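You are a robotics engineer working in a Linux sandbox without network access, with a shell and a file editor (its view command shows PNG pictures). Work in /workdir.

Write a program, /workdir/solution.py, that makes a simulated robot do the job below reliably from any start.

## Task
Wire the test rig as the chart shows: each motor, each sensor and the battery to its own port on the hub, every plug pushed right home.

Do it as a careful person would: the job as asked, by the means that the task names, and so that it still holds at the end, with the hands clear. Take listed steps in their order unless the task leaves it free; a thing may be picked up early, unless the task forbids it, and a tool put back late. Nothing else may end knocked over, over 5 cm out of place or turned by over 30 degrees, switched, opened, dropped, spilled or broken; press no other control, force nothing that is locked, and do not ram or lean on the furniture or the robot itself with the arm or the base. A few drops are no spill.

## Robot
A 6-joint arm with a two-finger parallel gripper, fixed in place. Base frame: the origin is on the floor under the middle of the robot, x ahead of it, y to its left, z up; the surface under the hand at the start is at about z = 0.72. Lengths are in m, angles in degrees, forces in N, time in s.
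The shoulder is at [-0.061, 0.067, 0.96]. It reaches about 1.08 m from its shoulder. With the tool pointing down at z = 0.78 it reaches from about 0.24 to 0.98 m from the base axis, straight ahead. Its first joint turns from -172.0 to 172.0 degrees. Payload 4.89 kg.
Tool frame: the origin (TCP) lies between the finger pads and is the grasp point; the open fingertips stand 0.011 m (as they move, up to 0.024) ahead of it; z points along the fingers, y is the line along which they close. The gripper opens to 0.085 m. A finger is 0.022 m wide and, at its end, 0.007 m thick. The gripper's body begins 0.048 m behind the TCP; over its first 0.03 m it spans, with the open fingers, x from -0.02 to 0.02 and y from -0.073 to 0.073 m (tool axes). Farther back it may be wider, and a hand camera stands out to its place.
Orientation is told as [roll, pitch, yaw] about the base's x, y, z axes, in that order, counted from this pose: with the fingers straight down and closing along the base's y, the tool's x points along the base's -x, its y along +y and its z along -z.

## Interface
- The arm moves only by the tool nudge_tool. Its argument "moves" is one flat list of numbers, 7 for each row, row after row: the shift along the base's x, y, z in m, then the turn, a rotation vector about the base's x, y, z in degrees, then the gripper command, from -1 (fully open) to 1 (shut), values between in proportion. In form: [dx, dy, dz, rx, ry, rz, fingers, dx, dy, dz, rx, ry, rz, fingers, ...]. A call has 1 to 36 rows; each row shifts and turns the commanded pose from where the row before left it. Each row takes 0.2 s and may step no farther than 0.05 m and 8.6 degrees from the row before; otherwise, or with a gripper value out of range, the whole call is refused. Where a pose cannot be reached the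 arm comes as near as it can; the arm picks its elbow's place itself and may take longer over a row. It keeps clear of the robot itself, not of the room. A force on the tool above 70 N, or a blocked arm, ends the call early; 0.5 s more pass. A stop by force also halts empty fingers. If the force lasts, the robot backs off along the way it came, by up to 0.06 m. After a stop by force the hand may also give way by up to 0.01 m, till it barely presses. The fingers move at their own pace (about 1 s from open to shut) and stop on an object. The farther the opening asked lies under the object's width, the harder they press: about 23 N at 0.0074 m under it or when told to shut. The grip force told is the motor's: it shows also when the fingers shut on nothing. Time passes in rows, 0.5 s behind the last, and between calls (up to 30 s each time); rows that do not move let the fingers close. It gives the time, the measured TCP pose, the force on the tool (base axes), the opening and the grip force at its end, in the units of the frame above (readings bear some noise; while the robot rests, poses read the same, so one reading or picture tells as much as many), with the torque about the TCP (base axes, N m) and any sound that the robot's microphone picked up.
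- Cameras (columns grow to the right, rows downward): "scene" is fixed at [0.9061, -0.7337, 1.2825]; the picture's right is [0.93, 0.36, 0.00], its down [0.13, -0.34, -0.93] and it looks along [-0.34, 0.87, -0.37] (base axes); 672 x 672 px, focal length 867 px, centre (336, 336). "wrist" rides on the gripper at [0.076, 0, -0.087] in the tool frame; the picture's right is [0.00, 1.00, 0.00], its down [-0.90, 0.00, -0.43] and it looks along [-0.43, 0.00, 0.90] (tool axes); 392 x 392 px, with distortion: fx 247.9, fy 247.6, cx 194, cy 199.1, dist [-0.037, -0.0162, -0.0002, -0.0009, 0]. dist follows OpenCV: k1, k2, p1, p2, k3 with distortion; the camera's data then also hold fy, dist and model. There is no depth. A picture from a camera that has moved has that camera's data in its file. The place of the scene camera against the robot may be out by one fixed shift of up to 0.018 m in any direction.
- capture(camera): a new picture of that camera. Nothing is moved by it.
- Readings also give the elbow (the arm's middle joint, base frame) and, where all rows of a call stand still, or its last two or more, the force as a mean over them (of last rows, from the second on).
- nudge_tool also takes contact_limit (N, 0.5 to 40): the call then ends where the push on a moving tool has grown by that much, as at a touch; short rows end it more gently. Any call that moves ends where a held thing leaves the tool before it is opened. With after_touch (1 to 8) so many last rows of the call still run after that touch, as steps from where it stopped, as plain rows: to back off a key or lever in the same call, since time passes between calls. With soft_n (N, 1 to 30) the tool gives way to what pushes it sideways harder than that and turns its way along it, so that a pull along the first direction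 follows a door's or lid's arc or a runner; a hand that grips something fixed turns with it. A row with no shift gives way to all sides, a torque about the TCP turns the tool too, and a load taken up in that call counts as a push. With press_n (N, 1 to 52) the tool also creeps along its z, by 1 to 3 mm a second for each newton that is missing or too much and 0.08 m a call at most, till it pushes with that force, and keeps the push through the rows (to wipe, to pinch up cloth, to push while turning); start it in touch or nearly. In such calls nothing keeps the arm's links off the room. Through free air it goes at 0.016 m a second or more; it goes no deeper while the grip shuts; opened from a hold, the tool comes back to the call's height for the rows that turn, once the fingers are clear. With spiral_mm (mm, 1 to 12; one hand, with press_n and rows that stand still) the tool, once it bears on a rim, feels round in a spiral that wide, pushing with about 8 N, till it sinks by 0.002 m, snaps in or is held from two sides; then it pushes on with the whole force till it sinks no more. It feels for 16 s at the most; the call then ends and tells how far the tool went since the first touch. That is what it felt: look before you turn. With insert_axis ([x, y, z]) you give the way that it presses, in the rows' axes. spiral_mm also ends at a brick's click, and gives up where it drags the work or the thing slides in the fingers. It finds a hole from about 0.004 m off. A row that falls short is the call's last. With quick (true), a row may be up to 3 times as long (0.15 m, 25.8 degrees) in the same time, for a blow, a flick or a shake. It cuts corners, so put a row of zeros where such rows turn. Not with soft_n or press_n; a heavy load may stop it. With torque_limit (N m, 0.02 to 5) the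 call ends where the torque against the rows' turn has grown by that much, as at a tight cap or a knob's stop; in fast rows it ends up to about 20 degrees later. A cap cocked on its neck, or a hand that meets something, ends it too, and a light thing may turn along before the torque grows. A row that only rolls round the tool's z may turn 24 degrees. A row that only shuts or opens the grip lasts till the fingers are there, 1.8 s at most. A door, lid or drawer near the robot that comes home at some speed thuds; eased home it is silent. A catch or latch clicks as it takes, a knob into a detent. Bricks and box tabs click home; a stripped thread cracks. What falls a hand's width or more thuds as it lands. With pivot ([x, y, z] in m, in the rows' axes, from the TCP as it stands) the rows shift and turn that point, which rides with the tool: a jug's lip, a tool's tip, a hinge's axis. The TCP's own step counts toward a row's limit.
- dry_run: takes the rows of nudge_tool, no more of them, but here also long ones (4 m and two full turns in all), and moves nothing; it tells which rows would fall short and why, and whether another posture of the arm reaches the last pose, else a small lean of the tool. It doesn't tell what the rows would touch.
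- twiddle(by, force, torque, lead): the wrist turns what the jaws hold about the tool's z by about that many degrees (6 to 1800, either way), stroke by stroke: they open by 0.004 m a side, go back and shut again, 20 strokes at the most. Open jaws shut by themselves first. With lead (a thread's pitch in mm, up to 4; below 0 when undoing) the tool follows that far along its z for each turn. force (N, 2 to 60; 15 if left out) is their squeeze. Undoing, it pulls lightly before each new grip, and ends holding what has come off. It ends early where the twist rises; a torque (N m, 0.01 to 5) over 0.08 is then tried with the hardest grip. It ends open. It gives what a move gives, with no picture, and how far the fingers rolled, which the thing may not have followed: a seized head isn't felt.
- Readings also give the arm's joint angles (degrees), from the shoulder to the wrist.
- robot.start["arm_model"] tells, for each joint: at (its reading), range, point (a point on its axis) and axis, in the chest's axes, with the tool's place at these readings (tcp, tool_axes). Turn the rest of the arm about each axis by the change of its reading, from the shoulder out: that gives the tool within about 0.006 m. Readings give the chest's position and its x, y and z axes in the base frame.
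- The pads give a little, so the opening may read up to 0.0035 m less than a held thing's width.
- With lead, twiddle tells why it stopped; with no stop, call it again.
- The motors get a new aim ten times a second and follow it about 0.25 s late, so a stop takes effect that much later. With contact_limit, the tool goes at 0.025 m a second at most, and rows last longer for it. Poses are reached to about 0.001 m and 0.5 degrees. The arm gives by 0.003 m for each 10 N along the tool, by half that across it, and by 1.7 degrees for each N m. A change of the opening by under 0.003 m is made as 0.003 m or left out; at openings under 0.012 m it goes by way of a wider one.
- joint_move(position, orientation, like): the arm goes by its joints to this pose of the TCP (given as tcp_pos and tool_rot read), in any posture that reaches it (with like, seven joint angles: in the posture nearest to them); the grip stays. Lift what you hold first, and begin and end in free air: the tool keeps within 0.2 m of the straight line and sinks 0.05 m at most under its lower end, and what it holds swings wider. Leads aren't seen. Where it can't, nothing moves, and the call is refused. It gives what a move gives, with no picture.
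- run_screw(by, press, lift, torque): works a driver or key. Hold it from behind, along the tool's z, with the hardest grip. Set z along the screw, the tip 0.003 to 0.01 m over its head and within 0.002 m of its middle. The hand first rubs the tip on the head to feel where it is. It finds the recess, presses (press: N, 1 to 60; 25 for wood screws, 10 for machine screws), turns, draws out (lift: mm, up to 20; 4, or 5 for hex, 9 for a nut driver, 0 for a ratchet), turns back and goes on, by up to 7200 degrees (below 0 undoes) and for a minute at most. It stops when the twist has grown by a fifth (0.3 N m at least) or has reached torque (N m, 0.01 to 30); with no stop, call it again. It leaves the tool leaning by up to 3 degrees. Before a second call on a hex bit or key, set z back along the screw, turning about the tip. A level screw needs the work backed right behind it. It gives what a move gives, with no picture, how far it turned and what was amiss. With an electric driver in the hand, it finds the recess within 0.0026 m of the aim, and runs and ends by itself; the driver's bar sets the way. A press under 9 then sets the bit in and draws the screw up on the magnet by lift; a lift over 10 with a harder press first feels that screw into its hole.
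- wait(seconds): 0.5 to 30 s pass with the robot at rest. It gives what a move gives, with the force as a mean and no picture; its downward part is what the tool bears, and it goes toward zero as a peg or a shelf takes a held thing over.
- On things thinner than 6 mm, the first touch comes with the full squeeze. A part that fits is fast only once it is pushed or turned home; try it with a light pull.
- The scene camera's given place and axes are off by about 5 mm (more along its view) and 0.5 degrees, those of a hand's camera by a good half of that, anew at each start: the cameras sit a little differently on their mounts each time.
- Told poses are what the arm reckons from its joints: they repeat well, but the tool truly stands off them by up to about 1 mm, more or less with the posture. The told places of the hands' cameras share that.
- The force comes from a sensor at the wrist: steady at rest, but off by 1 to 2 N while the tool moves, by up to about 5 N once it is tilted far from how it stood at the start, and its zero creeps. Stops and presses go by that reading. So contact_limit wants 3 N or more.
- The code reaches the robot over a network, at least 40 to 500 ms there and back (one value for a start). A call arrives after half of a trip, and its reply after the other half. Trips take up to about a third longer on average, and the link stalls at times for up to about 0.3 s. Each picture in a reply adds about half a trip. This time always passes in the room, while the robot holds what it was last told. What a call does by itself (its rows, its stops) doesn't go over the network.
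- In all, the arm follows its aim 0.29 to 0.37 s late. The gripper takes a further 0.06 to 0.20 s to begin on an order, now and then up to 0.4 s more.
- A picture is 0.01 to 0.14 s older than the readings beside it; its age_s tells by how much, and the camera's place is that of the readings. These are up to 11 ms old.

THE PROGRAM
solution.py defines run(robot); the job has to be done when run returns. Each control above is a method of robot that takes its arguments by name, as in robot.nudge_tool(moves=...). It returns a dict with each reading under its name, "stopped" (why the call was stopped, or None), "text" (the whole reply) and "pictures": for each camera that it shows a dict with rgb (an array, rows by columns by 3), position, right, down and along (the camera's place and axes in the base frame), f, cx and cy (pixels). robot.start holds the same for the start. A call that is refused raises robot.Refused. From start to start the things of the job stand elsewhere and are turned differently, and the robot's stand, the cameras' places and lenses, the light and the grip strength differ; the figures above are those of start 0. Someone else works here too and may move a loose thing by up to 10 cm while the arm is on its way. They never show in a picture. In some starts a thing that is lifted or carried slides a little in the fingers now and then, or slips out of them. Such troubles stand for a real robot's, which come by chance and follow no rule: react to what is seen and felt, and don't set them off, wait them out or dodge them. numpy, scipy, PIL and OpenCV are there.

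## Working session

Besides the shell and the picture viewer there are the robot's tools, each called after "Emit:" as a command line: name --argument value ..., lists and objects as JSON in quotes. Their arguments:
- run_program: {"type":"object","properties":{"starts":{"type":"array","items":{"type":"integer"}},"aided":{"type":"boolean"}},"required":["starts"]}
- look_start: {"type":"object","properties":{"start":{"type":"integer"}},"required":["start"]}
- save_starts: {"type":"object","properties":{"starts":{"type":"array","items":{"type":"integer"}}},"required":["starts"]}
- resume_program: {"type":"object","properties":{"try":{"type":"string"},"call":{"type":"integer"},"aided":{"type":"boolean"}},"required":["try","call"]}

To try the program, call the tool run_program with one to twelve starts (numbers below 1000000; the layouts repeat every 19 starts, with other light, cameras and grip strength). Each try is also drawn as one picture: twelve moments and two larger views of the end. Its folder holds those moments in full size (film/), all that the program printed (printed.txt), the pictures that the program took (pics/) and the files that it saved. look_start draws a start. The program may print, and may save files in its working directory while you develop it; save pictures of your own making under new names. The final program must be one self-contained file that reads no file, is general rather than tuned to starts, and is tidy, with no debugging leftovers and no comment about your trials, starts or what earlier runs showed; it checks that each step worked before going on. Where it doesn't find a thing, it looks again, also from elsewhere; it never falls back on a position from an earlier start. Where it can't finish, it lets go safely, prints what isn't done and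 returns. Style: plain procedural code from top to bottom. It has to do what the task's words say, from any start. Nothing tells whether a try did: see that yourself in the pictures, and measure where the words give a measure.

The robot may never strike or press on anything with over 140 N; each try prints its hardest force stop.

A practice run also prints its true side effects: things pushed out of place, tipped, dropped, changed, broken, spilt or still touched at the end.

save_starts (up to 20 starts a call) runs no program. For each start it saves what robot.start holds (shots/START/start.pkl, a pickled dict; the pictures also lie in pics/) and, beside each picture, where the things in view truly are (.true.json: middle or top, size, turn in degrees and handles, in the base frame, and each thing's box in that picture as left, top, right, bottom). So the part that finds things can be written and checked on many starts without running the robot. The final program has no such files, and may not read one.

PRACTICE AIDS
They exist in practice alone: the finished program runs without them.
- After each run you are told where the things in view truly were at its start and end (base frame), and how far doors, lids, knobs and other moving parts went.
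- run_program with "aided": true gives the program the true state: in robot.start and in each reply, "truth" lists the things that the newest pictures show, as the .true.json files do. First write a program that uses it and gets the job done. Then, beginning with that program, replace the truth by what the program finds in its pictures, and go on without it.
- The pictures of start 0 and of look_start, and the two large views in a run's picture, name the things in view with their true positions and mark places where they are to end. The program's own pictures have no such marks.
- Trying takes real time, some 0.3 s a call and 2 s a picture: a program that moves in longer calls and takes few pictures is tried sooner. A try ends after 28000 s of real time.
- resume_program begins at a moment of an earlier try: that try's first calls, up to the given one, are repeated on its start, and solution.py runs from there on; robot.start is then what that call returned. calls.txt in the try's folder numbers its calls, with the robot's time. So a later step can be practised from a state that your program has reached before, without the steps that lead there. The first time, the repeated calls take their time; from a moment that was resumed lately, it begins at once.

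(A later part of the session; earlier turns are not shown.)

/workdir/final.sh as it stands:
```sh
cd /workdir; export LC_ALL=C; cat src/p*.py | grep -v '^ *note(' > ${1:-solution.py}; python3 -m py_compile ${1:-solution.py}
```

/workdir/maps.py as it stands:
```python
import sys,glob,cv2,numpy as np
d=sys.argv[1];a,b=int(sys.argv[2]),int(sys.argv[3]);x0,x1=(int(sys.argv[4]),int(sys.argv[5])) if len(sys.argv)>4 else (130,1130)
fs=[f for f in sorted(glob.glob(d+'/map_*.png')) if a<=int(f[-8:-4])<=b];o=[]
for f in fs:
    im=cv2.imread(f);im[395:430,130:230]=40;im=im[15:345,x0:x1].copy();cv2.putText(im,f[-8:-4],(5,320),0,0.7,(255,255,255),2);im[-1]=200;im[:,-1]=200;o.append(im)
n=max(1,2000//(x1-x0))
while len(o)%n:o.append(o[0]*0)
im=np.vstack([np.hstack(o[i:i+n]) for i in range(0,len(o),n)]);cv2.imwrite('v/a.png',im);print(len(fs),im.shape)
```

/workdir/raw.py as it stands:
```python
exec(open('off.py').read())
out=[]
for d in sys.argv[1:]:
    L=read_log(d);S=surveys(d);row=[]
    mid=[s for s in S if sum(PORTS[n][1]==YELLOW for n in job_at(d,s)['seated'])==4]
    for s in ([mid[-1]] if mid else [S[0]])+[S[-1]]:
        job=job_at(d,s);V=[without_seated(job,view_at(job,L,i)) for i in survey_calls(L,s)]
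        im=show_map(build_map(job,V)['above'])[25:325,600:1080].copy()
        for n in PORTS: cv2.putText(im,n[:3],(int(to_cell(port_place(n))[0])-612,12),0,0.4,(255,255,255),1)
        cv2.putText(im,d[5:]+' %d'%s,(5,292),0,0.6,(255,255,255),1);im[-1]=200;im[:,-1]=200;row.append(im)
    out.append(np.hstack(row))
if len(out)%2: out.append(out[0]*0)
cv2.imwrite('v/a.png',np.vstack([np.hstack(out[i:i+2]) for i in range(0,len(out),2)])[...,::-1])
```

Emit:
run_program --starts '[34,37,46,47,48,51,52,54,55,57]'

```text
start 34: the program ran to its end; ended at 2029 s after 1059 calls; force stops 0; side effects: none; picture: runs/016_start34/film.png
truly, at the start (base frame, m): blue lead middle [0.368, 0.555, 0.723]; blue plug middle [0.417, 0.672, 0.727], turned -34.0 degrees; blue plug middle [0.459, 0.644, 0.727], turned -34.0 degrees; blue lead middle [0.434, 0.51, 0.723]; blue plug middle [0.505, 0.615, 0.727], turned -46.0 degrees; blue plug middle [0.54, 0.58, 0.727], turned -46.0 degrees; blue lead middle [0.524, 0.439, 0.723]; blue plug middle [0.586, 0.548, 0.727], turned -37.0 degrees; blue plug middle [0.625, 0.519, 0.727], turned -43.0 degrees; red lead middle [0.582, 0.389, 0.723]; red plug middle [0.667, 0.481, 0.727], turned -56.0 degrees; red plug middle [0.697, 0.441, 0.727], turned -54.0 degrees; yellow lead middle [0.685, 0.328, 0.723]; yellow plug middle [0.755, 0.432, 0.727], turned -45.0 degrees; yellow plug middle [0.79, 0.397, 0.727], turned -45.0 degrees; yellow lead middle [0.635, 0.208, 0.723]
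truly, at the end (base frame, m): blue lead middle [0.48, 0.578, 0.739]; blue plug middle [0.46, 0.745, 0.752], turned -45.0 degrees; blue plug middle [0.646, 0.559, 0.752], turned -45.0 degrees; blue lead middle [0.513, 0.534, 0.737]; blue plug middle [0.513, 0.692, 0.752], turned -45.0 degrees; blue plug middle [0.67, 0.535, 0.752], turned -45.0 degrees; blue lead middle [0.51, 0.521, 0.734]; blue plug middle [0.566, 0.639, 0.752], turned -45.0 degrees; blue plug middle [0.622, 0.583, 0.752], turned -45.0 degrees; red lead middle [0.677, 0.363, 0.735]; red plug middle [0.693, 0.509, 0.752], turned -45.0 degrees; red plug middle [0.824, 0.378, 0.752], turned -45.0 degrees; yellow lead middle [0.736, 0.302, 0.733]; yellow plug middle [0.765, 0.437, 0.752], turned -45.0 degrees; yellow plug middle [0.877, 0.325, 0.752], turned -45.0 degrees; yellow lead middle [0.751, 0.314, 0.739]
All seven leads are wired as the chart shows.
real 2716 cpu 299

start 37: the program ran to its end; ended at 2035 s after 1111 calls; force stops 0; side effects: none; picture: runs/016_start37/film.png
truly, at the start (base frame, m): blue lead middle [0.285, 0.572, 0.723]; blue plug middle [0.367, 0.665, 0.727], turned -47.0 degrees; blue plug middle [0.4, 0.63, 0.727], turned -57.0 degrees; blue lead middle [0.338, 0.512, 0.723]; blue plug middle [0.445, 0.58, 0.727], turned -66.0 degrees; blue plug middle [0.463, 0.533, 0.727], turned -70.0 degrees; blue lead middle [0.411, 0.303, 0.723]; blue plug middle [0.468, 0.417, 0.727], turned -37.0 degrees; blue plug middle [0.507, 0.387, 0.727], turned -37.0 degrees; red lead middle [0.536, 0.391, 0.723]; red plug middle [0.497, 0.501, 0.727], turned -48.0 degrees; red plug middle [0.531, 0.464, 0.727], turned -48.0 degrees; yellow lead middle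 [0.564, 0.197, 0.723]; yellow plug middle [0.604, 0.316, 0.727], turned -30.0 degrees; yellow plug middle [0.647, 0.291, 0.727], turned -30.0 degrees; yellow lead middle [0.693, 0.148, 0.723]
truly, at the end (base frame, m): blue lead middle [0.409, 0.507, 0.739]; blue plug middle [0.389, 0.675, 0.752], turned -45.0 degrees; blue plug middle [0.575, 0.488, 0.752], turned -45.0 degrees; blue lead middle [0.442, 0.463, 0.737]; blue plug middle [0.442, 0.622, 0.752], turned -45.0 degrees; blue plug middle [0.6, 0.464, 0.752], turned -45.0 degrees; blue lead middle [0.438, 0.452, 0.733]; blue plug middle [0.495, 0.569, 0.752], turned -45.0 degrees; blue plug middle [0.551, 0.512, 0.752], turned -45.0 degrees; red lead middle [0.646, 0.28, 0.735]; red plug middle [0.622, 0.439, 0.752], turned -46.0 degrees; red plug middle [0.753, 0.308, 0.752], turned -45.0 degrees; yellow lead middle [0.676, 0.226, 0.733]; yellow plug middle [0.694, 0.366, 0.752], turned -45.0 degrees; yellow plug middle [0.806, 0.255, 0.752], turned -45.0 degrees; yellow lead middle [0.678, 0.248, 0.738]
All seven leads are wired as the chart shows.
real 2748 cpu 306

start 46: the program ran to its end; ended at 1796 s after 1148 calls; force stops 0; side effects: none; picture: runs/016_start46/film.png
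truly, at the start (base frame, m): blue lead middle [0.258, 0.694, 0.723]; blue plug middle [0.368, 0.758, 0.727], turned -71.0 degrees; blue plug middle [0.384, 0.71, 0.727], turned -71.0 degrees; blue lead middle [0.391, 0.42, 0.723]; blue plug middle [0.453, 0.536, 0.727], turned -38.0 degrees; blue plug middle [0.479, 0.502, 0.728], turned -30.0 degrees; blue lead middle [0.417, 0.525, 0.723]; blue plug middle [0.521, 0.598, 0.727], turned -67.0 degrees; blue plug middle [0.541, 0.552, 0.727], turned -68.0 degrees; red lead middle [0.506, 0.439, 0.724]; red plug middle [0.6, 0.521, 0.727], turned -61.0 degrees; red plug middle [0.626, 0.478, 0.727], turned -61.0 degrees; yellow lead middle [0.547, 0.323, 0.723]; yellow plug middle [0.644, 0.402, 0.727], turned -62.0 degrees; yellow plug middle [0.667, 0.358, 0.727], turned -62.0 degrees; yellow lead middle [0.707, 0.268, 0.723]
truly, at the end (base frame, m): blue lead middle [0.444, 0.613, 0.739]; blue plug middle [0.424, 0.781, 0.752], turned -45.0 degrees; blue plug middle [0.611, 0.594, 0.752], turned -45.0 degrees; blue lead middle [0.472, 0.56, 0.733]; blue plug middle [0.53, 0.675, 0.752], turned -45.0 degrees; blue plug middle [0.587, 0.618, 0.752], turned -45.0 degrees; blue lead middle [0.478, 0.569, 0.737]; blue plug middle [0.477, 0.728, 0.752], turned -45.0 degrees; blue plug middle [0.635, 0.57, 0.752], turned -45.0 degrees; red lead middle [0.635, 0.407, 0.735]; red plug middle [0.658, 0.545, 0.752], turned -45.0 degrees; red plug middle [0.789, 0.414, 0.752], turned -45.0 degrees; yellow lead middle [0.702, 0.336, 0.732]; yellow plug middle [0.73, 0.472, 0.752], turned -45.0 degrees; yellow plug middle [0.842, 0.361, 0.752], turned -45.0 degrees; yellow lead middle [0.716, 0.349, 0.738]
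All seven leads are wired as the chart shows.
real 2758 cpu 319

start 47: the program ran to its end; ended at 2119 s after 1159 calls; force stops 0; side effects: none; picture: runs/016_start47/film.png
truly, at the start (base frame, m): blue lead middle [0.263, 0.581, 0.724]; blue plug middle [0.379, 0.632, 0.727], turned -78.0 degrees; blue plug middle [0.39, 0.583, 0.728], turned -78.0 degrees; blue lead middle [0.38, 0.573, 0.723]; blue plug middle [0.499, 0.619, 0.727], turned -80.0 degrees; blue plug middle [0.507, 0.57, 0.727], turned -80.0 degrees; blue lead middle [0.437, 0.459, 0.723]; blue plug middle [0.546, 0.527, 0.727], turned -59.0 degrees; blue plug middle [0.552, 0.498, 0.727], turned -60.0 degrees; red lead middle [0.554, 0.427, 0.723]; red plug middle [0.657, 0.499, 0.727], turned -65.0 degrees; red plug middle [0.677, 0.453, 0.727], turned -68.0 degrees; yellow lead middle [0.658, 0.224, 0.723]; yellow plug middle [0.679, 0.347, 0.727], turned -21.0 degrees; yellow plug middle [0.726, 0.329, 0.727], turned -21.0 degrees; yellow lead middle [0.679, 0.324, 0.728]
truly, at the end (base frame, m): blue lead middle [0.479, 0.578, 0.739]; blue plug middle [0.46, 0.745, 0.752], turned -45.0 degrees; blue plug middle [0.646, 0.559, 0.752], turned -45.0 degrees; blue lead middle [0.513, 0.534, 0.737]; blue plug middle [0.513, 0.692, 0.752], turned -45.0 degrees; blue plug middle [0.67, 0.535, 0.752], turned -45.0 degrees; blue lead middle [0.51, 0.522, 0.733]; blue plug middle [0.566, 0.639, 0.752], turned -45.0 degrees; blue plug middle [0.622, 0.583, 0.752], turned -45.0 degrees; red lead middle [0.679, 0.361, 0.735]; red plug middle [0.693, 0.509, 0.752], turned -45.0 degrees; red plug middle [0.824, 0.379, 0.752], turned -45.0 degrees; yellow lead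 middle [0.749, 0.317, 0.737]; yellow plug middle [0.717, 0.485, 0.752], turned -45.0 degrees; yellow plug middle [0.921, 0.281, 0.752], turned -45.0 degrees; yellow lead middle [0.752, 0.289, 0.736]
All seven leads are wired as the chart shows.
real 2963 cpu 335

start 48: the program ran to its end; ended at 1614 s after 1018 calls; force stops 0; side effects: none; picture: runs/016_start48/film.png
truly, at the start (base frame, m): blue lead middle [0.276, 0.653, 0.723]; blue plug middle [0.355, 0.752, 0.727], turned -50.0 degrees; blue plug middle [0.387, 0.714, 0.727], turned -50.0 degrees; blue lead middle [0.35, 0.519, 0.723]; blue plug middle [0.427, 0.62, 0.727], turned -48.0 degrees; blue plug middle [0.46, 0.583, 0.728], turned -48.0 degrees; blue lead middle [0.469, 0.537, 0.723]; blue plug middle [0.498, 0.662, 0.727], turned -58.0 degrees; blue plug middle [0.524, 0.62, 0.727], turned -58.0 degrees; red lead middle [0.545, 0.386, 0.723]; red plug middle [0.606, 0.496, 0.727], turned -41.0 degrees; red plug middle [0.644, 0.464, 0.727], turned -41.0 degrees; yellow lead middle [0.665, 0.336, 0.723]; yellow plug middle [0.73, 0.443, 0.727], turned -43.0 degrees; yellow plug middle [0.766, 0.409, 0.727], turned -43.0 degrees; yellow lead middle [0.63, 0.217, 0.723]
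truly, at the end (base frame, m): blue lead middle [0.445, 0.613, 0.738]; blue lead middle [0.474, 0.558, 0.734]; blue lead middle [0.503, 0.561, 0.735]; red lead middle [0.642, 0.399, 0.735]; red plug middle [0.788, 0.414, 0.752], turned -45.0 degrees; yellow lead middle [0.701, 0.337, 0.733]; yellow plug middle [0.73, 0.472, 0.752], turned -45.0 degrees; yellow plug middle [0.842, 0.361, 0.752], turned -45.0 degrees; yellow lead middle [0.716, 0.349, 0.739]; yellow plug middle [0.682, 0.521, 0.752], turned -45.0 degrees; yellow plug middle [0.885, 0.317, 0.752], turned -45.0 degrees; yellow lead middle [0.755, 0.322, 0.741]; yellow plug middle [0.706, 0.496, 0.752], turned -45.0 degrees; yellow plug middle [0.929, 0.273, 0.752], turned -45.0 degrees
All seven leads are wired as the chart shows.
real 2412 cpu 284

start 51: the program ran to its end; ended at 1967 s after 1250 calls; force stops 0; side effects: none; picture: runs/016_start51/film.png
truly, at the start (base frame, m): blue lead middle [0.278, 0.625, 0.723]; blue plug middle [0.342, 0.735, 0.727], turned -41.0 degrees; blue plug middle [0.379, 0.702, 0.727], turned -41.0 degrees; blue lead middle [0.344, 0.515, 0.725]; blue plug middle [0.387, 0.634, 0.728], turned -27.0 degrees; blue plug middle [0.417, 0.618, 0.727], turned -26.0 degrees; blue lead middle [0.4, 0.585, 0.723]; blue plug middle [0.468, 0.692, 0.727], turned -44.0 degrees; blue plug middle [0.505, 0.658, 0.727], turned -43.0 degrees; red lead middle [0.476, 0.419, 0.723]; red plug middle [0.547, 0.523, 0.727], turned -46.0 degrees; red plug middle [0.582, 0.486, 0.727], turned -46.0 degrees; yellow lead middle [0.546, 0.336, 0.723]; yellow plug middle [0.603, 0.448, 0.727], turned -38.0 degrees; yellow plug middle [0.642, 0.417, 0.727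], turned -38.0 degrees; yellow lead middle [0.593, 0.276, 0.723]
truly, at the end (base frame, m): blue lead middle [0.409, 0.649, 0.737]; blue plug middle [0.576, 0.629, 0.752], turned -45.0 degrees; blue lead middle [0.473, 0.608, 0.737]; blue plug middle [0.495, 0.71, 0.752], turned -45.0 degrees; blue plug middle [0.552, 0.653, 0.752], turned -45.0 degrees; blue lead middle [0.456, 0.61, 0.737]; blue plug middle [0.6, 0.605, 0.752], turned -45.0 degrees; red lead middle [0.607, 0.434, 0.735]; red plug middle [0.622, 0.58, 0.752], turned -45.0 degrees; red plug middle [0.753, 0.449, 0.752], turned -45.0 degrees; yellow lead middle [0.666, 0.372, 0.732]; yellow plug middle [0.694, 0.508, 0.752], turned -45.0 degrees; yellow plug middle [0.806, 0.396, 0.752], turned -45.0 degrees; yellow lead middle [0.681, 0.385, 0.739]; yellow plug middle [0.646, 0.556, 0.752], turned -45.0 degrees; yellow plug middle [0.85, 0.352, 0.752], turned -45.0 degrees
All seven leads are wired as the chart shows.
real 2988 cpu 364

start 52: the program ran to its end; ended at 1690 s after 1075 calls; force stops 0; side effects: none; picture: runs/016_start52/film.png
truly, at the start (base frame, m): blue lead middle [0.221, 0.564, 0.723]; blue plug middle [0.294, 0.668, 0.727], turned -46.0 degrees; blue plug middle [0.329, 0.632, 0.727], turned -46.0 degrees; blue lead middle [0.264, 0.489, 0.723]; blue plug middle [0.365, 0.566, 0.727], turned -64.0 degrees; blue plug middle [0.387, 0.521, 0.727], turned -64.0 degrees; blue lead middle [0.377, 0.324, 0.723]; blue plug middle [0.4, 0.449, 0.727], turned -22.0 degrees; blue plug middle [0.446, 0.43, 0.727], turned -22.0 degrees; red lead middle [0.438, 0.265, 0.723]; red plug middle [0.495, 0.378, 0.727], turned -38.0 degrees; red plug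 middle [0.532, 0.346, 0.727], turned -39.0 degrees; yellow lead middle [0.444, 0.229, 0.725]; yellow plug middle [0.563, 0.301, 0.727], turned -64.0 degrees; yellow plug middle [0.553, 0.241, 0.727], turned -58.0 degrees; yellow lead middle [0.571, 0.09, 0.724]
truly, at the end (base frame, m): blue lead middle [0.338, 0.507, 0.739]; blue plug middle [0.318, 0.675, 0.752], turned -45.0 degrees; blue plug middle [0.505, 0.488, 0.752], turned -45.0 degrees; blue lead middle [0.371, 0.463, 0.737]; blue plug middle [0.371, 0.622, 0.752], turned -45.0 degrees; blue plug middle [0.529, 0.464, 0.752], turned -45.0 degrees; blue lead middle [0.368, 0.451, 0.734]; blue plug middle [0.424, 0.568, 0.752], turned -45.0 degrees; blue plug middle [0.481, 0.512, 0.752], turned -45.0 degrees; red lead middle [0.536, 0.292, 0.735]; red plug middle [0.552, 0.439, 0.752], turned -45.0 degrees; red plug middle [0.682, 0.308, 0.752], turned -45.0 degrees; yellow lead middle [0.595, 0.231, 0.733]; yellow plug middle [0.624, 0.366, 0.752], turned -45.0 degrees; yellow plug middle [0.736, 0.255, 0.752], turned -45.0 degrees; yellow lead middle [0.61, 0.243, 0.739]
All seven leads are wired as the chart shows.
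real 2469 cpu 287

start 54: the program ran to its end; ended at 2040 s after 1141 calls; force stops 0; side effects: none; picture: runs/016_start54/film.png
truly, at the start (base frame, m): blue lead middle [0.232, 0.362, 0.723]; blue plug middle [0.335, 0.437, 0.727], turned -65.0 degrees; blue plug middle [0.356, 0.392, 0.727], turned -65.0 degrees; blue lead middle [0.371, 0.41, 0.729]; blue plug middle [0.489, 0.453, 0.727], turned -82.0 degrees; blue plug middle [0.497, 0.403, 0.727], turned -82.0 degrees; blue lead middle [0.418, 0.29, 0.723]; blue plug middle [0.534, 0.342, 0.727], turned -77.0 degrees; blue plug middle [0.545, 0.293, 0.727], turned -77.0 degrees; red lead middle [0.566, 0.144, 0.723]; red plug middle [0.593, 0.266, 0.727], turned -24.0 degrees; red plug middle [0.639, 0.246, 0.727], turned -24.0 degrees; yellow lead middle [0.646, 0.107, 0.723]; yellow plug middle [0.693, 0.22, 0.727], turned -28.0 degrees; yellow plug middle [0.737, 0.196, 0.727], turned -28.0 degrees; yellow lead middle [0.628, -0.028, 0.723]
truly, at the end (base frame, m): blue lead middle [0.443, 0.401, 0.74]; blue plug middle [0.424, 0.569, 0.752], turned -45.0 degrees; blue plug middle [0.611, 0.382, 0.752], turned -46.0 degrees; blue lead middle [0.475, 0.358, 0.738]; blue plug middle [0.477, 0.516, 0.752], turned -45.0 degrees; blue plug middle [0.635, 0.358, 0.752], turned -46.0 degrees; blue lead middle [0.472, 0.347, 0.733]; blue plug middle [0.53, 0.463, 0.752], turned -45.0 degrees; blue plug middle [0.587, 0.406, 0.752], turned -46.0 degrees; red lead middle [0.641, 0.187, 0.735]; red plug middle [0.658, 0.333, 0.752], turned -45.0 degrees; red plug middle [0.788, 0.202, 0.752], turned -45.0 degrees; yellow lead middle [0.698, 0.128, 0.733]; yellow plug middle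 [0.73, 0.26, 0.752], turned -45.0 degrees; yellow plug middle [0.841, 0.149, 0.752], turned -45.0 degrees; yellow lead middle [0.716, 0.137, 0.739]
All seven leads are wired as the chart shows.
real 2777 cpu 318

start 55: the program ran to its end; ended at 2395 s after 1288 calls; force stops 0; side effects: none; picture: runs/016_start55/film.png
truly, at the start (base frame, m): blue lead middle [0.213, 0.686, 0.723]; blue plug middle [0.329, 0.736, 0.727], turned -78.0 degrees; blue plug middle [0.34, 0.687, 0.727], turned -78.0 degrees; blue lead middle [0.292, 0.547, 0.723]; blue plug middle [0.391, 0.627, 0.727], turned -63.0 degrees; blue plug middle [0.415, 0.583, 0.727], turned -63.0 degrees; blue lead middle [0.371, 0.622, 0.724]; blue plug middle [0.478, 0.69, 0.727], turned -68.0 degrees; blue plug middle [0.497, 0.644, 0.727], turned -68.0 degrees; red lead middle [0.523, 0.415, 0.725]; red plug middle [0.549, 0.528, 0.727], turned -28.0 degrees; red plug middle [0.598, 0.526, 0.727], turned -28.0 degrees; yellow lead middle [0.542, 0.36, 0.723]; yellow plug middle [0.647, 0.449, 0.727], turned -52.0 degrees; yellow plug middle [0.643, 0.398, 0.727], turned -47.0 degrees; yellow lead middle [0.617, 0.211, 0.724]
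truly, at the end (base frame, m): blue lead middle [0.413, 0.646, 0.74]; blue plug middle [0.389, 0.816, 0.752], turned -45.0 degrees; blue plug middle [0.575, 0.629, 0.752], turned -45.0 degrees; blue lead middle [0.493, 0.623, 0.745]; blue plug middle [0.442, 0.763, 0.752], turned -45.0 degrees; blue plug middle [0.6, 0.605, 0.752], turned -45.0 degrees; blue lead middle [0.458, 0.581, 0.734]; blue plug middle [0.495, 0.71, 0.752], turned -45.0 degrees; blue plug middle [0.552, 0.653, 0.752], turned -45.0 degrees; red lead middle [0.607, 0.433, 0.735]; red plug middle [0.622, 0.58, 0.752], turned -45.0 degrees; red plug middle [0.753, 0.449, 0.752], turned -45.0 degrees; yellow lead middle [0.667, 0.371, 0.733]; yellow plug middle [0.695, 0.508, 0.752], turned -45.0 degrees; yellow plug middle [0.806, 0.396, 0.752], turned -45.0 degrees; yellow lead middle [0.688, 0.382, 0.739]
All seven leads are wired as the chart shows.
real 3294 cpu 394

start 57: the program ran to its end; ended at 2268 s after 1269 calls; force stops 0; side effects: none; picture: runs/016_start57/film.png
truly, at the start (base frame, m): blue lead middle [0.256, 0.481, 0.723]; blue plug middle [0.284, 0.605, 0.727], turned -24.0 degrees; blue plug middle [0.33, 0.585, 0.727], turned -24.0 degrees; blue lead middle [0.336, 0.407, 0.723]; blue plug middle [0.394, 0.52, 0.727], turned -39.0 degrees; blue plug middle [0.433, 0.488, 0.727], turned -39.0 degrees; blue lead middle [0.379, 0.288, 0.725]; blue plug middle [0.435, 0.407, 0.727], turned -36.0 degrees; blue plug middle [0.469, 0.371, 0.727], turned -39.0 degrees; red lead middle [0.433, 0.375, 0.728]; red plug middle [0.539, 0.438, 0.727], turned -72.0 degrees; red plug middle [0.555, 0.391, 0.727], turned -71.0 degrees; yellow lead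 middle [0.44, 0.232, 0.724]; yellow plug middle [0.533, 0.314, 0.727], turned -60.0 degrees; yellow plug middle [0.559, 0.272, 0.727], turned -61.0 degrees; yellow lead middle [0.668, 0.118, 0.725]
truly, at the end (base frame, m): blue lead middle [0.373, 0.471, 0.74]; blue plug middle [0.353, 0.639, 0.752], turned -45.0 degrees; blue plug middle [0.54, 0.453, 0.752], turned -45.0 degrees; blue lead middle [0.407, 0.428, 0.736]; blue plug middle [0.406, 0.586, 0.752], turned -45.0 degrees; blue plug middle [0.564, 0.429, 0.752], turned -45.0 degrees; blue lead middle [0.404, 0.438, 0.733]; blue plug middle [0.459, 0.533, 0.752], turned -45.0 degrees; blue plug middle [0.516, 0.477, 0.752], turned -45.0 degrees; red lead middle [0.561, 0.27, 0.739]; red plug middle [0.587, 0.403, 0.752], turned -45.0 degrees; red plug middle [0.718, 0.272, 0.752], turned -45.0 degrees; yellow lead middle [0.626, 0.201, 0.733]; yellow plug middle [0.659, 0.331, 0.752], turned -45.0 degrees; yellow plug middle [0.771, 0.219, 0.752], turned -45.0 degrees; yellow lead middle [0.682, 0.18, 0.74]
All seven leads are wired as the chart shows.
real 3306 cpu 379
```

```bash
cd /workdir && python3 raw.py runs/016_start34 runs/016_start37 runs/016_start46 runs/016_start47 runs/016_start52 runs/016_start54 runs/016_start55 runs/016_start57 && for s in 34 37 46 47 48 51 52 54 55 57; do f=runs/016_start$s/notes.txt; echo "$s: rounds $(grep -c 't=' $f) pinch $(grep -c pinch $f) proud $(grep -c proud $f) unplug $(grep -c unplug $f) back $(grep -c back $f) pop $(grep -c pop $f) nothere $(grep -c 'not there' $f) push $(grep -c 'push gap' $f)"; done
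```

```text
34: rounds 22 pinch 0 proud 0 unplug 0 back 0 pop 0 nothere 0 push 14
37: rounds 23 pinch 0 proud 0 unplug 0 back 1 pop 0 nothere 0 push 14
46: rounds 22 pinch 1 proud 0 unplug 0 back 1 pop 0 nothere 0 push 15
47: rounds 24 pinch 2 proud 0 unplug 0 back 0 pop 0 nothere 0 push 15
48: rounds 20 pinch 0 proud 0 unplug 0 back 0 pop 0 nothere 0 push 14
51: rounds 27 pinch 2 proud 0 unplug 0 back 1 pop 0 nothere 0 push 14
52: rounds 22 pinch 0 proud 0 unplug 0 back 0 pop 0 nothere 0 push 14
54: rounds 23 pinch 0 proud 0 unplug 0 back 0 pop 0 nothere 0 push 14
55: rounds 27 pinch 4 proud 0 unplug 0 back 0 pop 0 nothere 0 push 15
57: rounds 25 pinch 4 proud 0 unplug 0 back 1 pop 0 nothere 0 push 14
```

View /workdir/v/a.png

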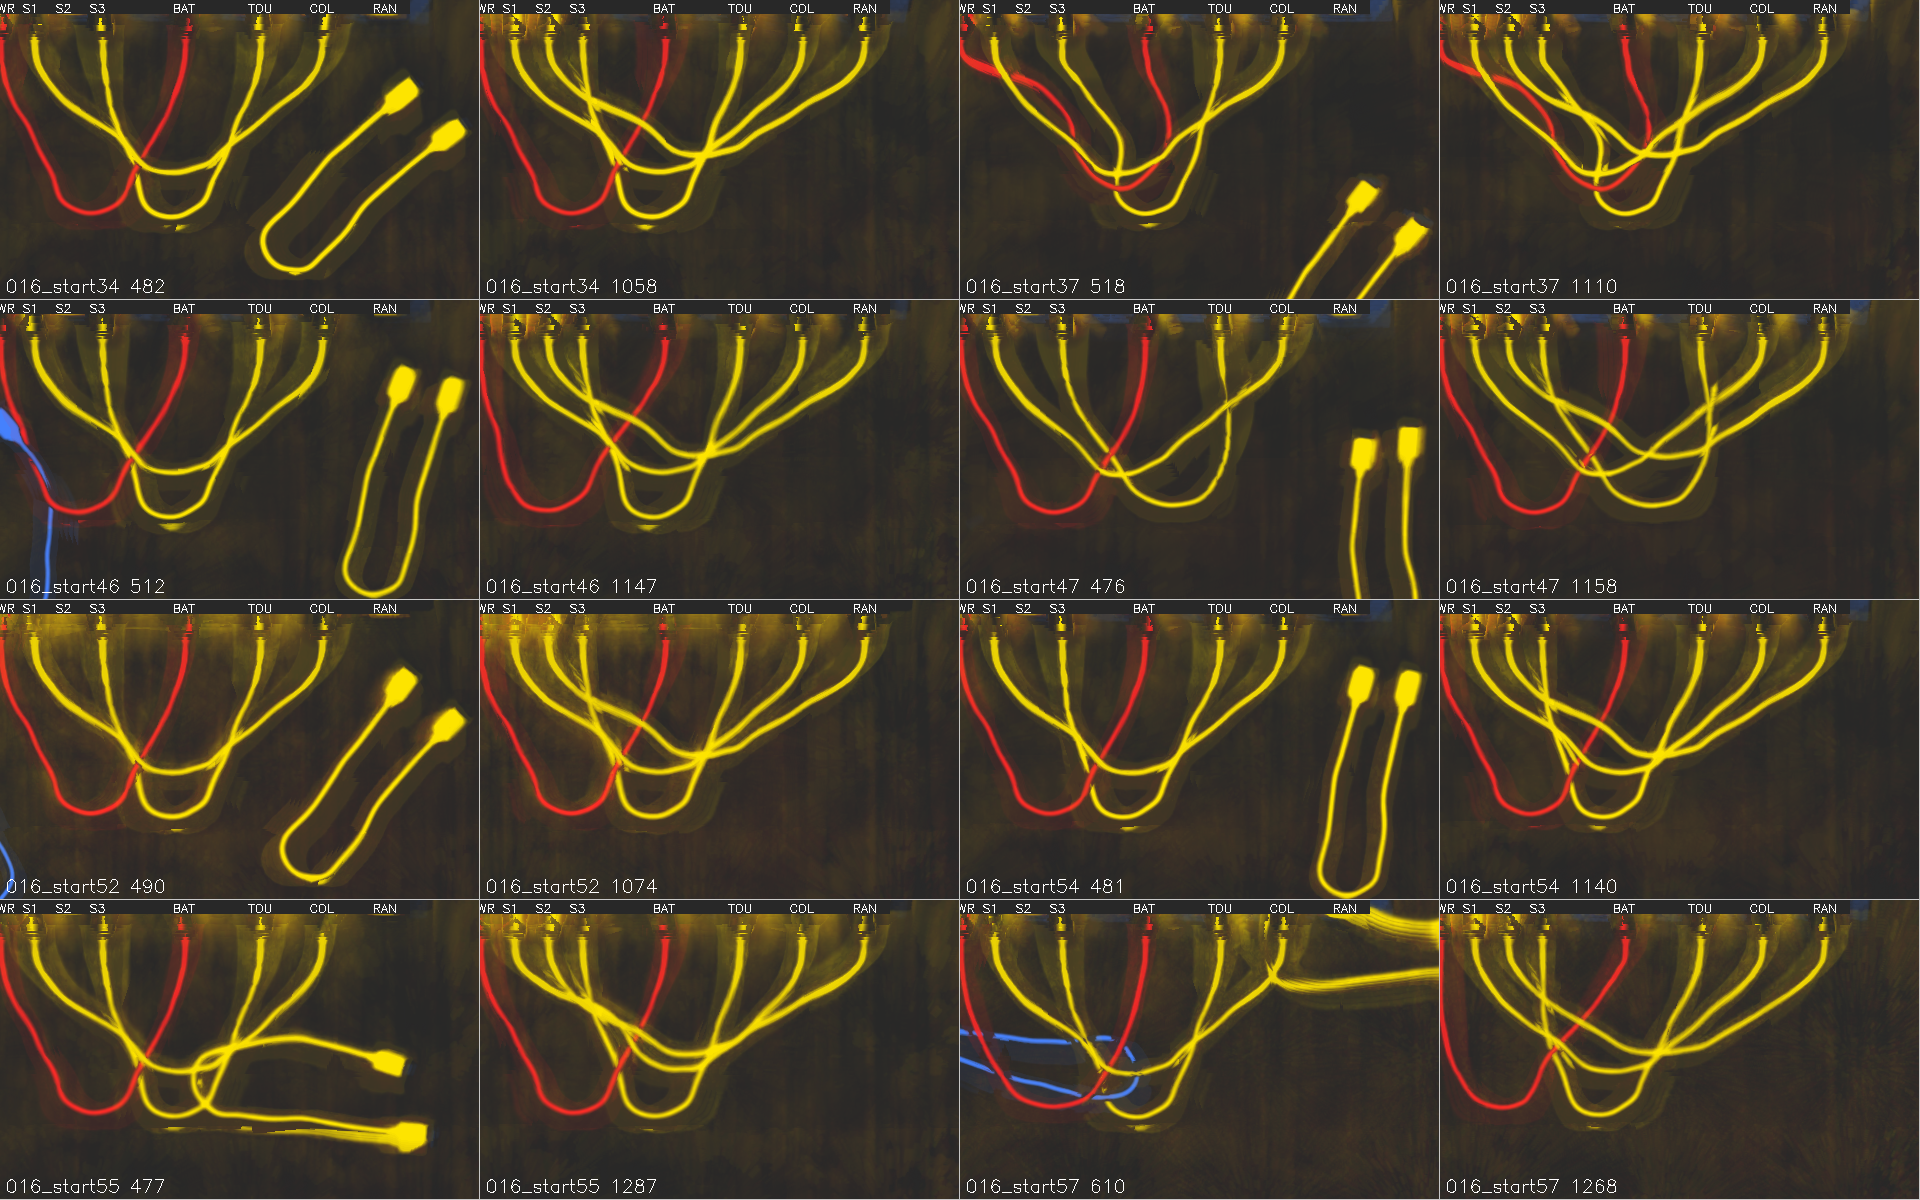

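```bash
cd /workdir && python3 brief.py runs/016_start57 | cut -c1-170 | head -40; python3 maps.py runs/016_start57 170 780 580 1240
```

```text
58 10 s0 B m72 R Y m90 | Y>-449 (-34 -276 6) c0 w18.1 put [-80. -449. -47.]
 Y>-401 Y>-353 Y>-305 TOUCH
277 12 s1 B m52 R Y m65
277 12 s1 Y m65 | S3 (-26 -10 27) cinf  pinch 3/0 2.9 [-53. -28.]
311 8 s1 Y m67 | S3 (-77 -38 27) c0 w18.1 OK
364 12 s2 B m59 R Y m73 | BATTERY (-45 12 -18) c0 w18.1 OK
426 12 s3 B m58 R Y m73
 PWR
475 12 s4 B m70 R Y m73 | S1 (-140 -305 -7) c2 w18.1 OK
517 8 s5 Y m50 | COLOUR (-160 -335 -77) c25 a24 h-2 w18.1 back 0.0181 None put [-79. -305. -46.]
 COLOUR
610 12 s6 B m71 Y m84 | S2 (-22 -493 7 -91 1 5) c2 w18.1 OK
654 8 s7 Y m89 | RANGE (-99 -380 -70) c0 w18.1 OK
700 10 s8 B m70 Y m104 | B>275 (-70 218 6) c0 w18.1 put [-100. 275. 25.]
 B>227
777 8 s8 B m50 | ARM (-144 25 70) cinf  pinch 16/0 2.5 [-26. -30.]
 ARM
862 10 s9 B[2.9] | M1 (-23 -42 51) cinf  pinch 46/36 2.5 [25. 117.]
896 8 s9 B m46 | M1 (-118 -120 10 -72 8 3) c177 a-30 h-8 pinch 24/17 2.5 [-37. 114.]
930 8 s9 B m65 | M1 (-160 -20 9 -58 6 2) c6 w18.1 OK
972 8 s10 B m65 | M3 (-72 247 27) c2 w18.1 OK
 RIGHT
1046 6 s12 B m82 | M2 (-70 310 18) c2 w18.1 OK
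1087 6 s13 B m104 | LEFT (-86 351 54) c0 w18.1 OK
1123 6 s14 B m120 P P P P P P P P P P P P P P
1268 10 s14 B m120 R Y m120
14 (1650, 1980, 3)
```

View /workdir/v/a.png

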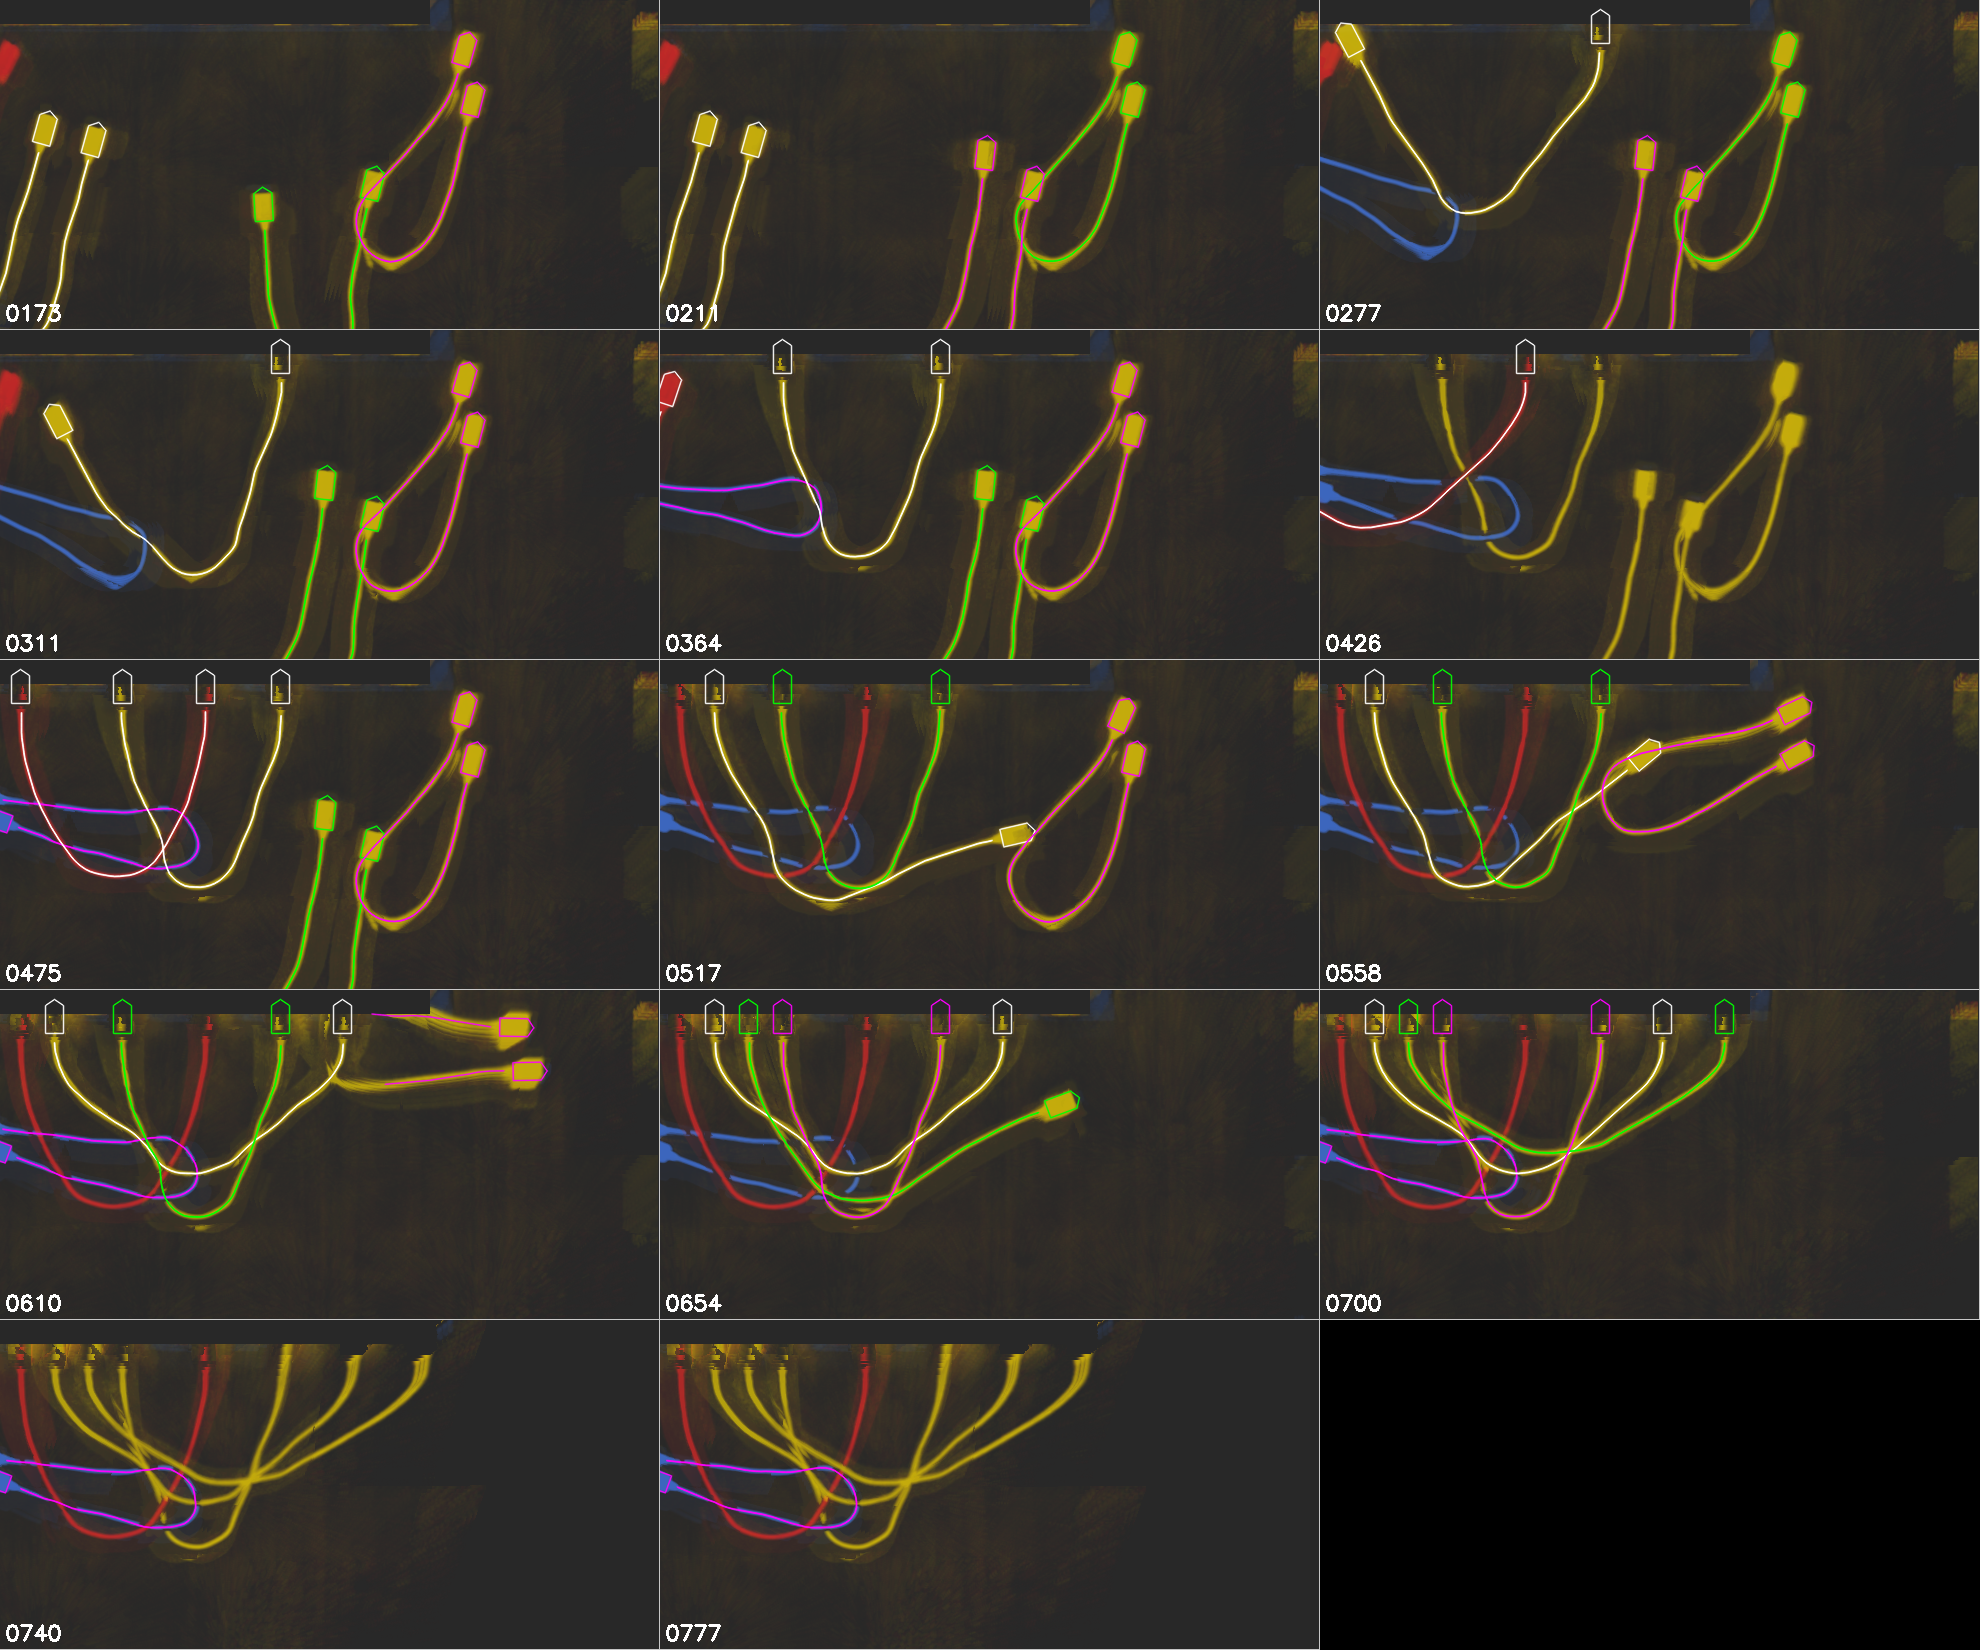

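```bash
cd /workdir && cp -r src src_old8 && sh final.sh && grep -n -i 'note(\|debug\|pickle\|open(\|truth\|print(' solution.py; sed -n 1,95p solution.py; echo ...; sed -n '/^def take_hold/,/^def pose_near/p' solution.py; sed -n '/^def wire/,$p' solution.py
python3 - <<'EOF'
import ast
src=open('/workdir/solution.py').read();t=ast.parse(src)
names=[n.id for n in ast.walk(t) if isinstance(n,ast.Name) and isinstance(n.ctx,ast.Load)]
top=[n.name for n in t.body if isinstance(n,ast.FunctionDef)]+[x.id for n in t.body if isinstance(n,ast.Assign) for tg in n.targets for x in ast.walk(tg) if isinstance(x,ast.Name)]
print('unused top',[n for n in top if n not in names]);print('dups',[n for n in set(top) if top.count(n)>1])
for f in t.body:
    if isinstance(f,ast.FunctionDef):
        ld={n.id for n in ast.walk(f) if isinstance(n,ast.Name) and isinstance(n.ctx,ast.Load)}
        st={n.id for n in ast.walk(f) if isinstance(n,ast.Name) and isinstance(n.ctx,ast.Store)}|{a.arg for a in f.args.args}
        if st-ld-{'_'}: print(f.name,'unused',st-ld-{'_'})
        if st&set(top): print(f.name,'shadows',st&set(top))
EOF
```

```text
1572:            print(f"Not done: {amiss}, so nothing is wired.")
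1576:        print(f"Stopped early: {error!r}")
1582:            print(f"Not done: {device} is not properly wired to {job['chart'].get(device, 'the hub')}.")
1584:        print("All seven leads are wired as the chart shows.")
"""Wire the test rig as its chart shows.

The hand camera is calibrated on the rig's ports and the chart is read. Then,
lead by lead, the loose plugs are found and their cables traced, and each plug
is picked up from above and pushed level into its port until it snaps home.

All planning is done in the rig's frame: the origin lies on the table under the
hub's PWR port, x points into the ports, y to the left and z up (m, degrees).
"""
import collections
import itertools

import cv2
import numpy as np
from scipy.optimize import least_squares
from scipy.spatial.transform import Rotation

COLOURS = BLUE, RED, YELLOW = 0, 1, 2

# The rig's ports from left to right: place along the rig, colour.
PORTS = {
    "LEFT": (0.332, BLUE), "RIGHT": (0.257, BLUE), "ARM": (0.182, BLUE),
    "M1": (0.102, BLUE), "M2": (0.068, BLUE), "M3": (0.034, BLUE), "PWR": (0.0, RED),
    "S1": (-0.034, YELLOW), "S2": (-0.068, YELLOW), "S3": (-0.102, YELLOW),
    "BATTERY": (-0.185, RED), "TOUCH": (-0.260, YELLOW), "COLOUR": (-0.322, YELLOW), "RANGE": (-0.384, YELLOW),
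}
# The devices in the order in which they are wired: on each side from the hub outward.
DEVICES = ("TOUCH", "BATTERY", "COLOUR", "RANGE", "ARM", "RIGHT", "LEFT")
TABLE_Z = 0.72
NO_RIG = (0.0, 0.0, TABLE_Z, 0.0)           # stands for the rig's pose till it is found
NOWHERE = (1.0, 1.0)                        # a place far from all leads
PORT_Z = 0.032
BEZEL = (0.026, 0.020)                      # a port's coloured frame: width, height
HOLES = ((0.014, 0.010), (0.0066, 0.0066), (0.017, 0.007))      # the hole in it, by colour

BODY = np.array([0.028, 0.018, 0.015])      # a plug's body: length, width, height
NOSE = (0.012, 0.009, 0.009)                # the length that goes into the port, by colour
RELIEF = 0.009                              # the length of the strain relief behind the body
CABLE = 0.412                               # between the two strain reliefs
CORNERS = np.array(list(itertools.product((-1, 1), repeat=3)))

FULL_OPEN = 0.085
TIP = 0.0238                                # how far the nearly shut fingertips stand below the TCP
WRIST_BACK = 0.242                          # from the TCP to the wrist
SHOULDER = np.array([0.06, 0.0, 0.96])      # on the first joint's axis, in the base frame
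REACH = 0.79                                # of upper arm and forearm, with some to spare

MOST_ROUNDS = 75
MOST_TRIES = 12                             # for one port, and for clearing the way for one lead


# ---------------------------------------------------------------- geometry

def turn(yaw=0.0, pitch=0.0, roll=0.0):
    return Rotation.from_euler("xyz", [roll, pitch, yaw], degrees=True).as_matrix()


def heading(yaw):
    return np.array([np.cos(np.radians(yaw)), np.sin(np.radians(yaw)), 0.0])


def wrap(angle):
    return (angle + 180.0) % 360.0 - 180.0


def grid(*axes):
    """All points with one value from each of these axes."""
    return np.array(list(itertools.product(*axes)))


def port_place(name):
    return np.array([0.0, PORTS[name][0], PORT_Z])


def ports_of(colour):
    return [name for name in PORTS if PORTS[name][1] == colour]


def empty_ports(job, colour):
    return [name for name in ports_of(colour) if name not in job["seated"]]


def seated_pose(name):
    return np.array([-BODY[0] / 2, PORTS[name][0], PORT_Z, 0.0, 0.0, 0.0])


def on_plug(pose, points):
    """Points given in a plug's frame (x toward the nose), in the rig's; pose: x, y, z, yaw, pitch, roll."""
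    return pose[:3] + np.asarray(points) @ turn(*pose[3:]).T


# ---------------------------------------------------------------- moving the arm

def rig_frame(job):
    """The rig's origin and axes in the base frame."""
...
def take_hold(job, plug, goal, crowded=False):
    """Grips a loose plug; gives its pose in the hand and whether the grip is a clean one.

    The pose is None if the plug was not found or was only put into a better position: drawn out by its cable,
    rolled onto its flat side or turned round.
    """
    place, pulled = job["last"]
    stuck = np.linalg.norm(plug["pose"][:2] - place) < 0.01
    job["last"], job["setbacks"] = (plug["pose"][:2], False), job["setbacks"] + 1
    views, there = inspect(job, plug)
    if not there and not stuck and plug["sureness"] > 2.8:
        return None, False
    lean = lean_for(job, [plug["pose"], goal])
    depths = (SHALLOW,) if crowded or lean else (DEEP, SHALLOW)
    grip = plan_grip(job, views, plug, lean, depths) if there else dict(cost=np.inf)
    plug["stirred"] = plug["mate"]["stirred"] = True
    penned = penned_strides(job, plug) if job["setbacks"] <= 6 else 0
    if penned and pull_free(job, views, plug, penned):
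        return None, False
    if grip["cost"] == np.inf or (not pulled if stuck else grip["cost"] > 15 + 15 * job["setbacks"]):
        job["last"] = job["last"][0], True
        if pull_free(job, views, plug) or grip["cost"] == np.inf:
            return None, False
    ahead = on_plug(plug["pose"], grid(np.arange(0.018, 0.03, 0.002), (-0.012, -0.008, 0.008, 0.012), (0.004, 0.009)))
    opening = grip_plug(job, grip)
    held = in_hand(job, plug["pose"])
    if opening < 0.012:
        let_go(job, grip["opening"])
        return None, False
    if grip["combs"] or clutter_at(job, views, ahead).max() > 0.7:      # back out from under a cable on the nose
        shift(job, -0.04 * heading(plug["pose"][3]) + [0, 0, 0.003], step=0.004, contact_limit=5)
    if abs(opening - BODY[2]) < 0.0012:
        roll_over(job)
    elif abs(wrap(grip["yaw"] - plug["pose"][3])) > 90:
        put_down(job, plug, held, pose_near(job, plug), grip["yaw"] - np.clip(wrap(plug["pose"][3]), -90, 90))
        plug["pose"][3] += 180
    else:
        return held, holds_plug(job, 0.0003) and np.linalg.norm(grip["down"] - grip["hold"]) < 0.009
    return None, False


def pose_near(job, plug):
def wire(job):
    """Looks, does the one thing that is due, and looks again, till all plugs are in and have been pressed home."""
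    colours, mended = COLOURS, []
    for _ in range(MOST_ROUNDS):
        survey(job, colours)
        proud = [name for name in job["proud"] if mended.count(name) < 3]
        unpressed = [name for name in PORTS if name in set(job["seated"]) - job["pressed"] and mended.count(name) < 6]
        wrong, colours = wrong_plugs(job), COLOURS
        if proud:
            mended += proud
            for name in proud:
                press_again(job, name)
        elif wrong:
            unplug(job, wrong[0])
        elif step := next_step(job):
            plug, goal = step
            (plug_in if goal in PORTS else park)(job, plug, goal)
            colours, job["pressed"] = (plug["colour"],), set()
            if plug["port"] and plug["mate"]["port"]:
                colours = tuple(colour for colour in COLOURS if colour == plug["colour"] or empty_ports(job, colour))
        elif unpressed:
            mended += unpressed
            job["pressed"] |= {name for name in unpressed if press_again(job, name)}
        else:
            return
    survey(job, COLOURS)


def prepare(job):
    """Finds the rig and reads its chart; gives what is amiss, if anything."""
    views = find_rig(job)
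    if not views or not calibrate(job, views):
        return "the rig was not found"
    move(job, (-0.1, 0.1, 0.2))
    links = read_chart(job)
    move(job, (-0.1, 0.1, 0.22))
    job["chart"] = dict(links + [link[::-1] for link in links])
    return None if links else "the chart could not be read"


def withdraw(job):
    """Sets down what may still be between the fingers and takes the hand up, clear of the leads."""
    if 0.001 < job["reply"]["gripper_width"] < BODY[1] + 0.004:
        shift(job, (0, 0, TIP + SHALLOW - tool_pose(job)[2]), step=0.005, contact_limit=4)
        set_grip(job, NARROW)
    rise(job, 0.25)


def run(robot):
    job = dict(
        robot=robot,
        reply=robot.start,              # the latest readings
        width=FULL_OPEN,                # the opening last asked for
        heard="",                       # the sounds since the present move began
        rig=np.array(NO_RIG),           # the rig's place and yaw in the base frame
        mount=np.zeros(6),              # the shift and turn of the hand camera off its told pose
        chart={},                       # for each port, the one that it is to be joined to
        views=[],                       # the pictures of the latest survey
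        clutter=None,                   # the map of all leads from these
        plugs={},                       # for each colour, its plugs with their pose, port, cable and mate
        odds={},                        # for each colour, what speaks against each pairing of its plugs
        seated=[],                      # the ports that hold a plug, in the order of plugging
        proud={},                       # those whose plug stands out, and by how much
        pressed=set(),                  # those whose plug was pressed home after the last lead was moved
        tries=collections.Counter(),    # the goes at each port and at clearing the way for each link
        setbacks=0,                     # the goes since a plug last got where it should
        caught=False,                   # whether a cable caught in one of them
        last=(NOWHERE, False))          # where the last go began, and whether it drew on the cable
    try:
        amiss = prepare(job)
        if amiss:
            print(f"Not done: {amiss}, so nothing is wired.")
            return
        wire(job)
    except Exception as error:
        print(f"Stopped early: {error!r}")
    withdraw(job)
    sound = set(job["seated"]) & job["pressed"]
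    faulty = (set(PORTS) - sound) | set(job["proud"]) | {plug["port"] for plug in wrong_plugs(job)}
    for device in DEVICES:
        if faulty & {device, job["chart"].get(device)}:
            print(f"Not done: {device} is not properly wired to {job['chart'].get(device, 'the hub')}.")
    if not faulty:
        print("All seven leads are wired as the chart shows.")
unused top ['run']
dups []
sample shadows {'grid'}
spot_rig shadows {'rise'}
```

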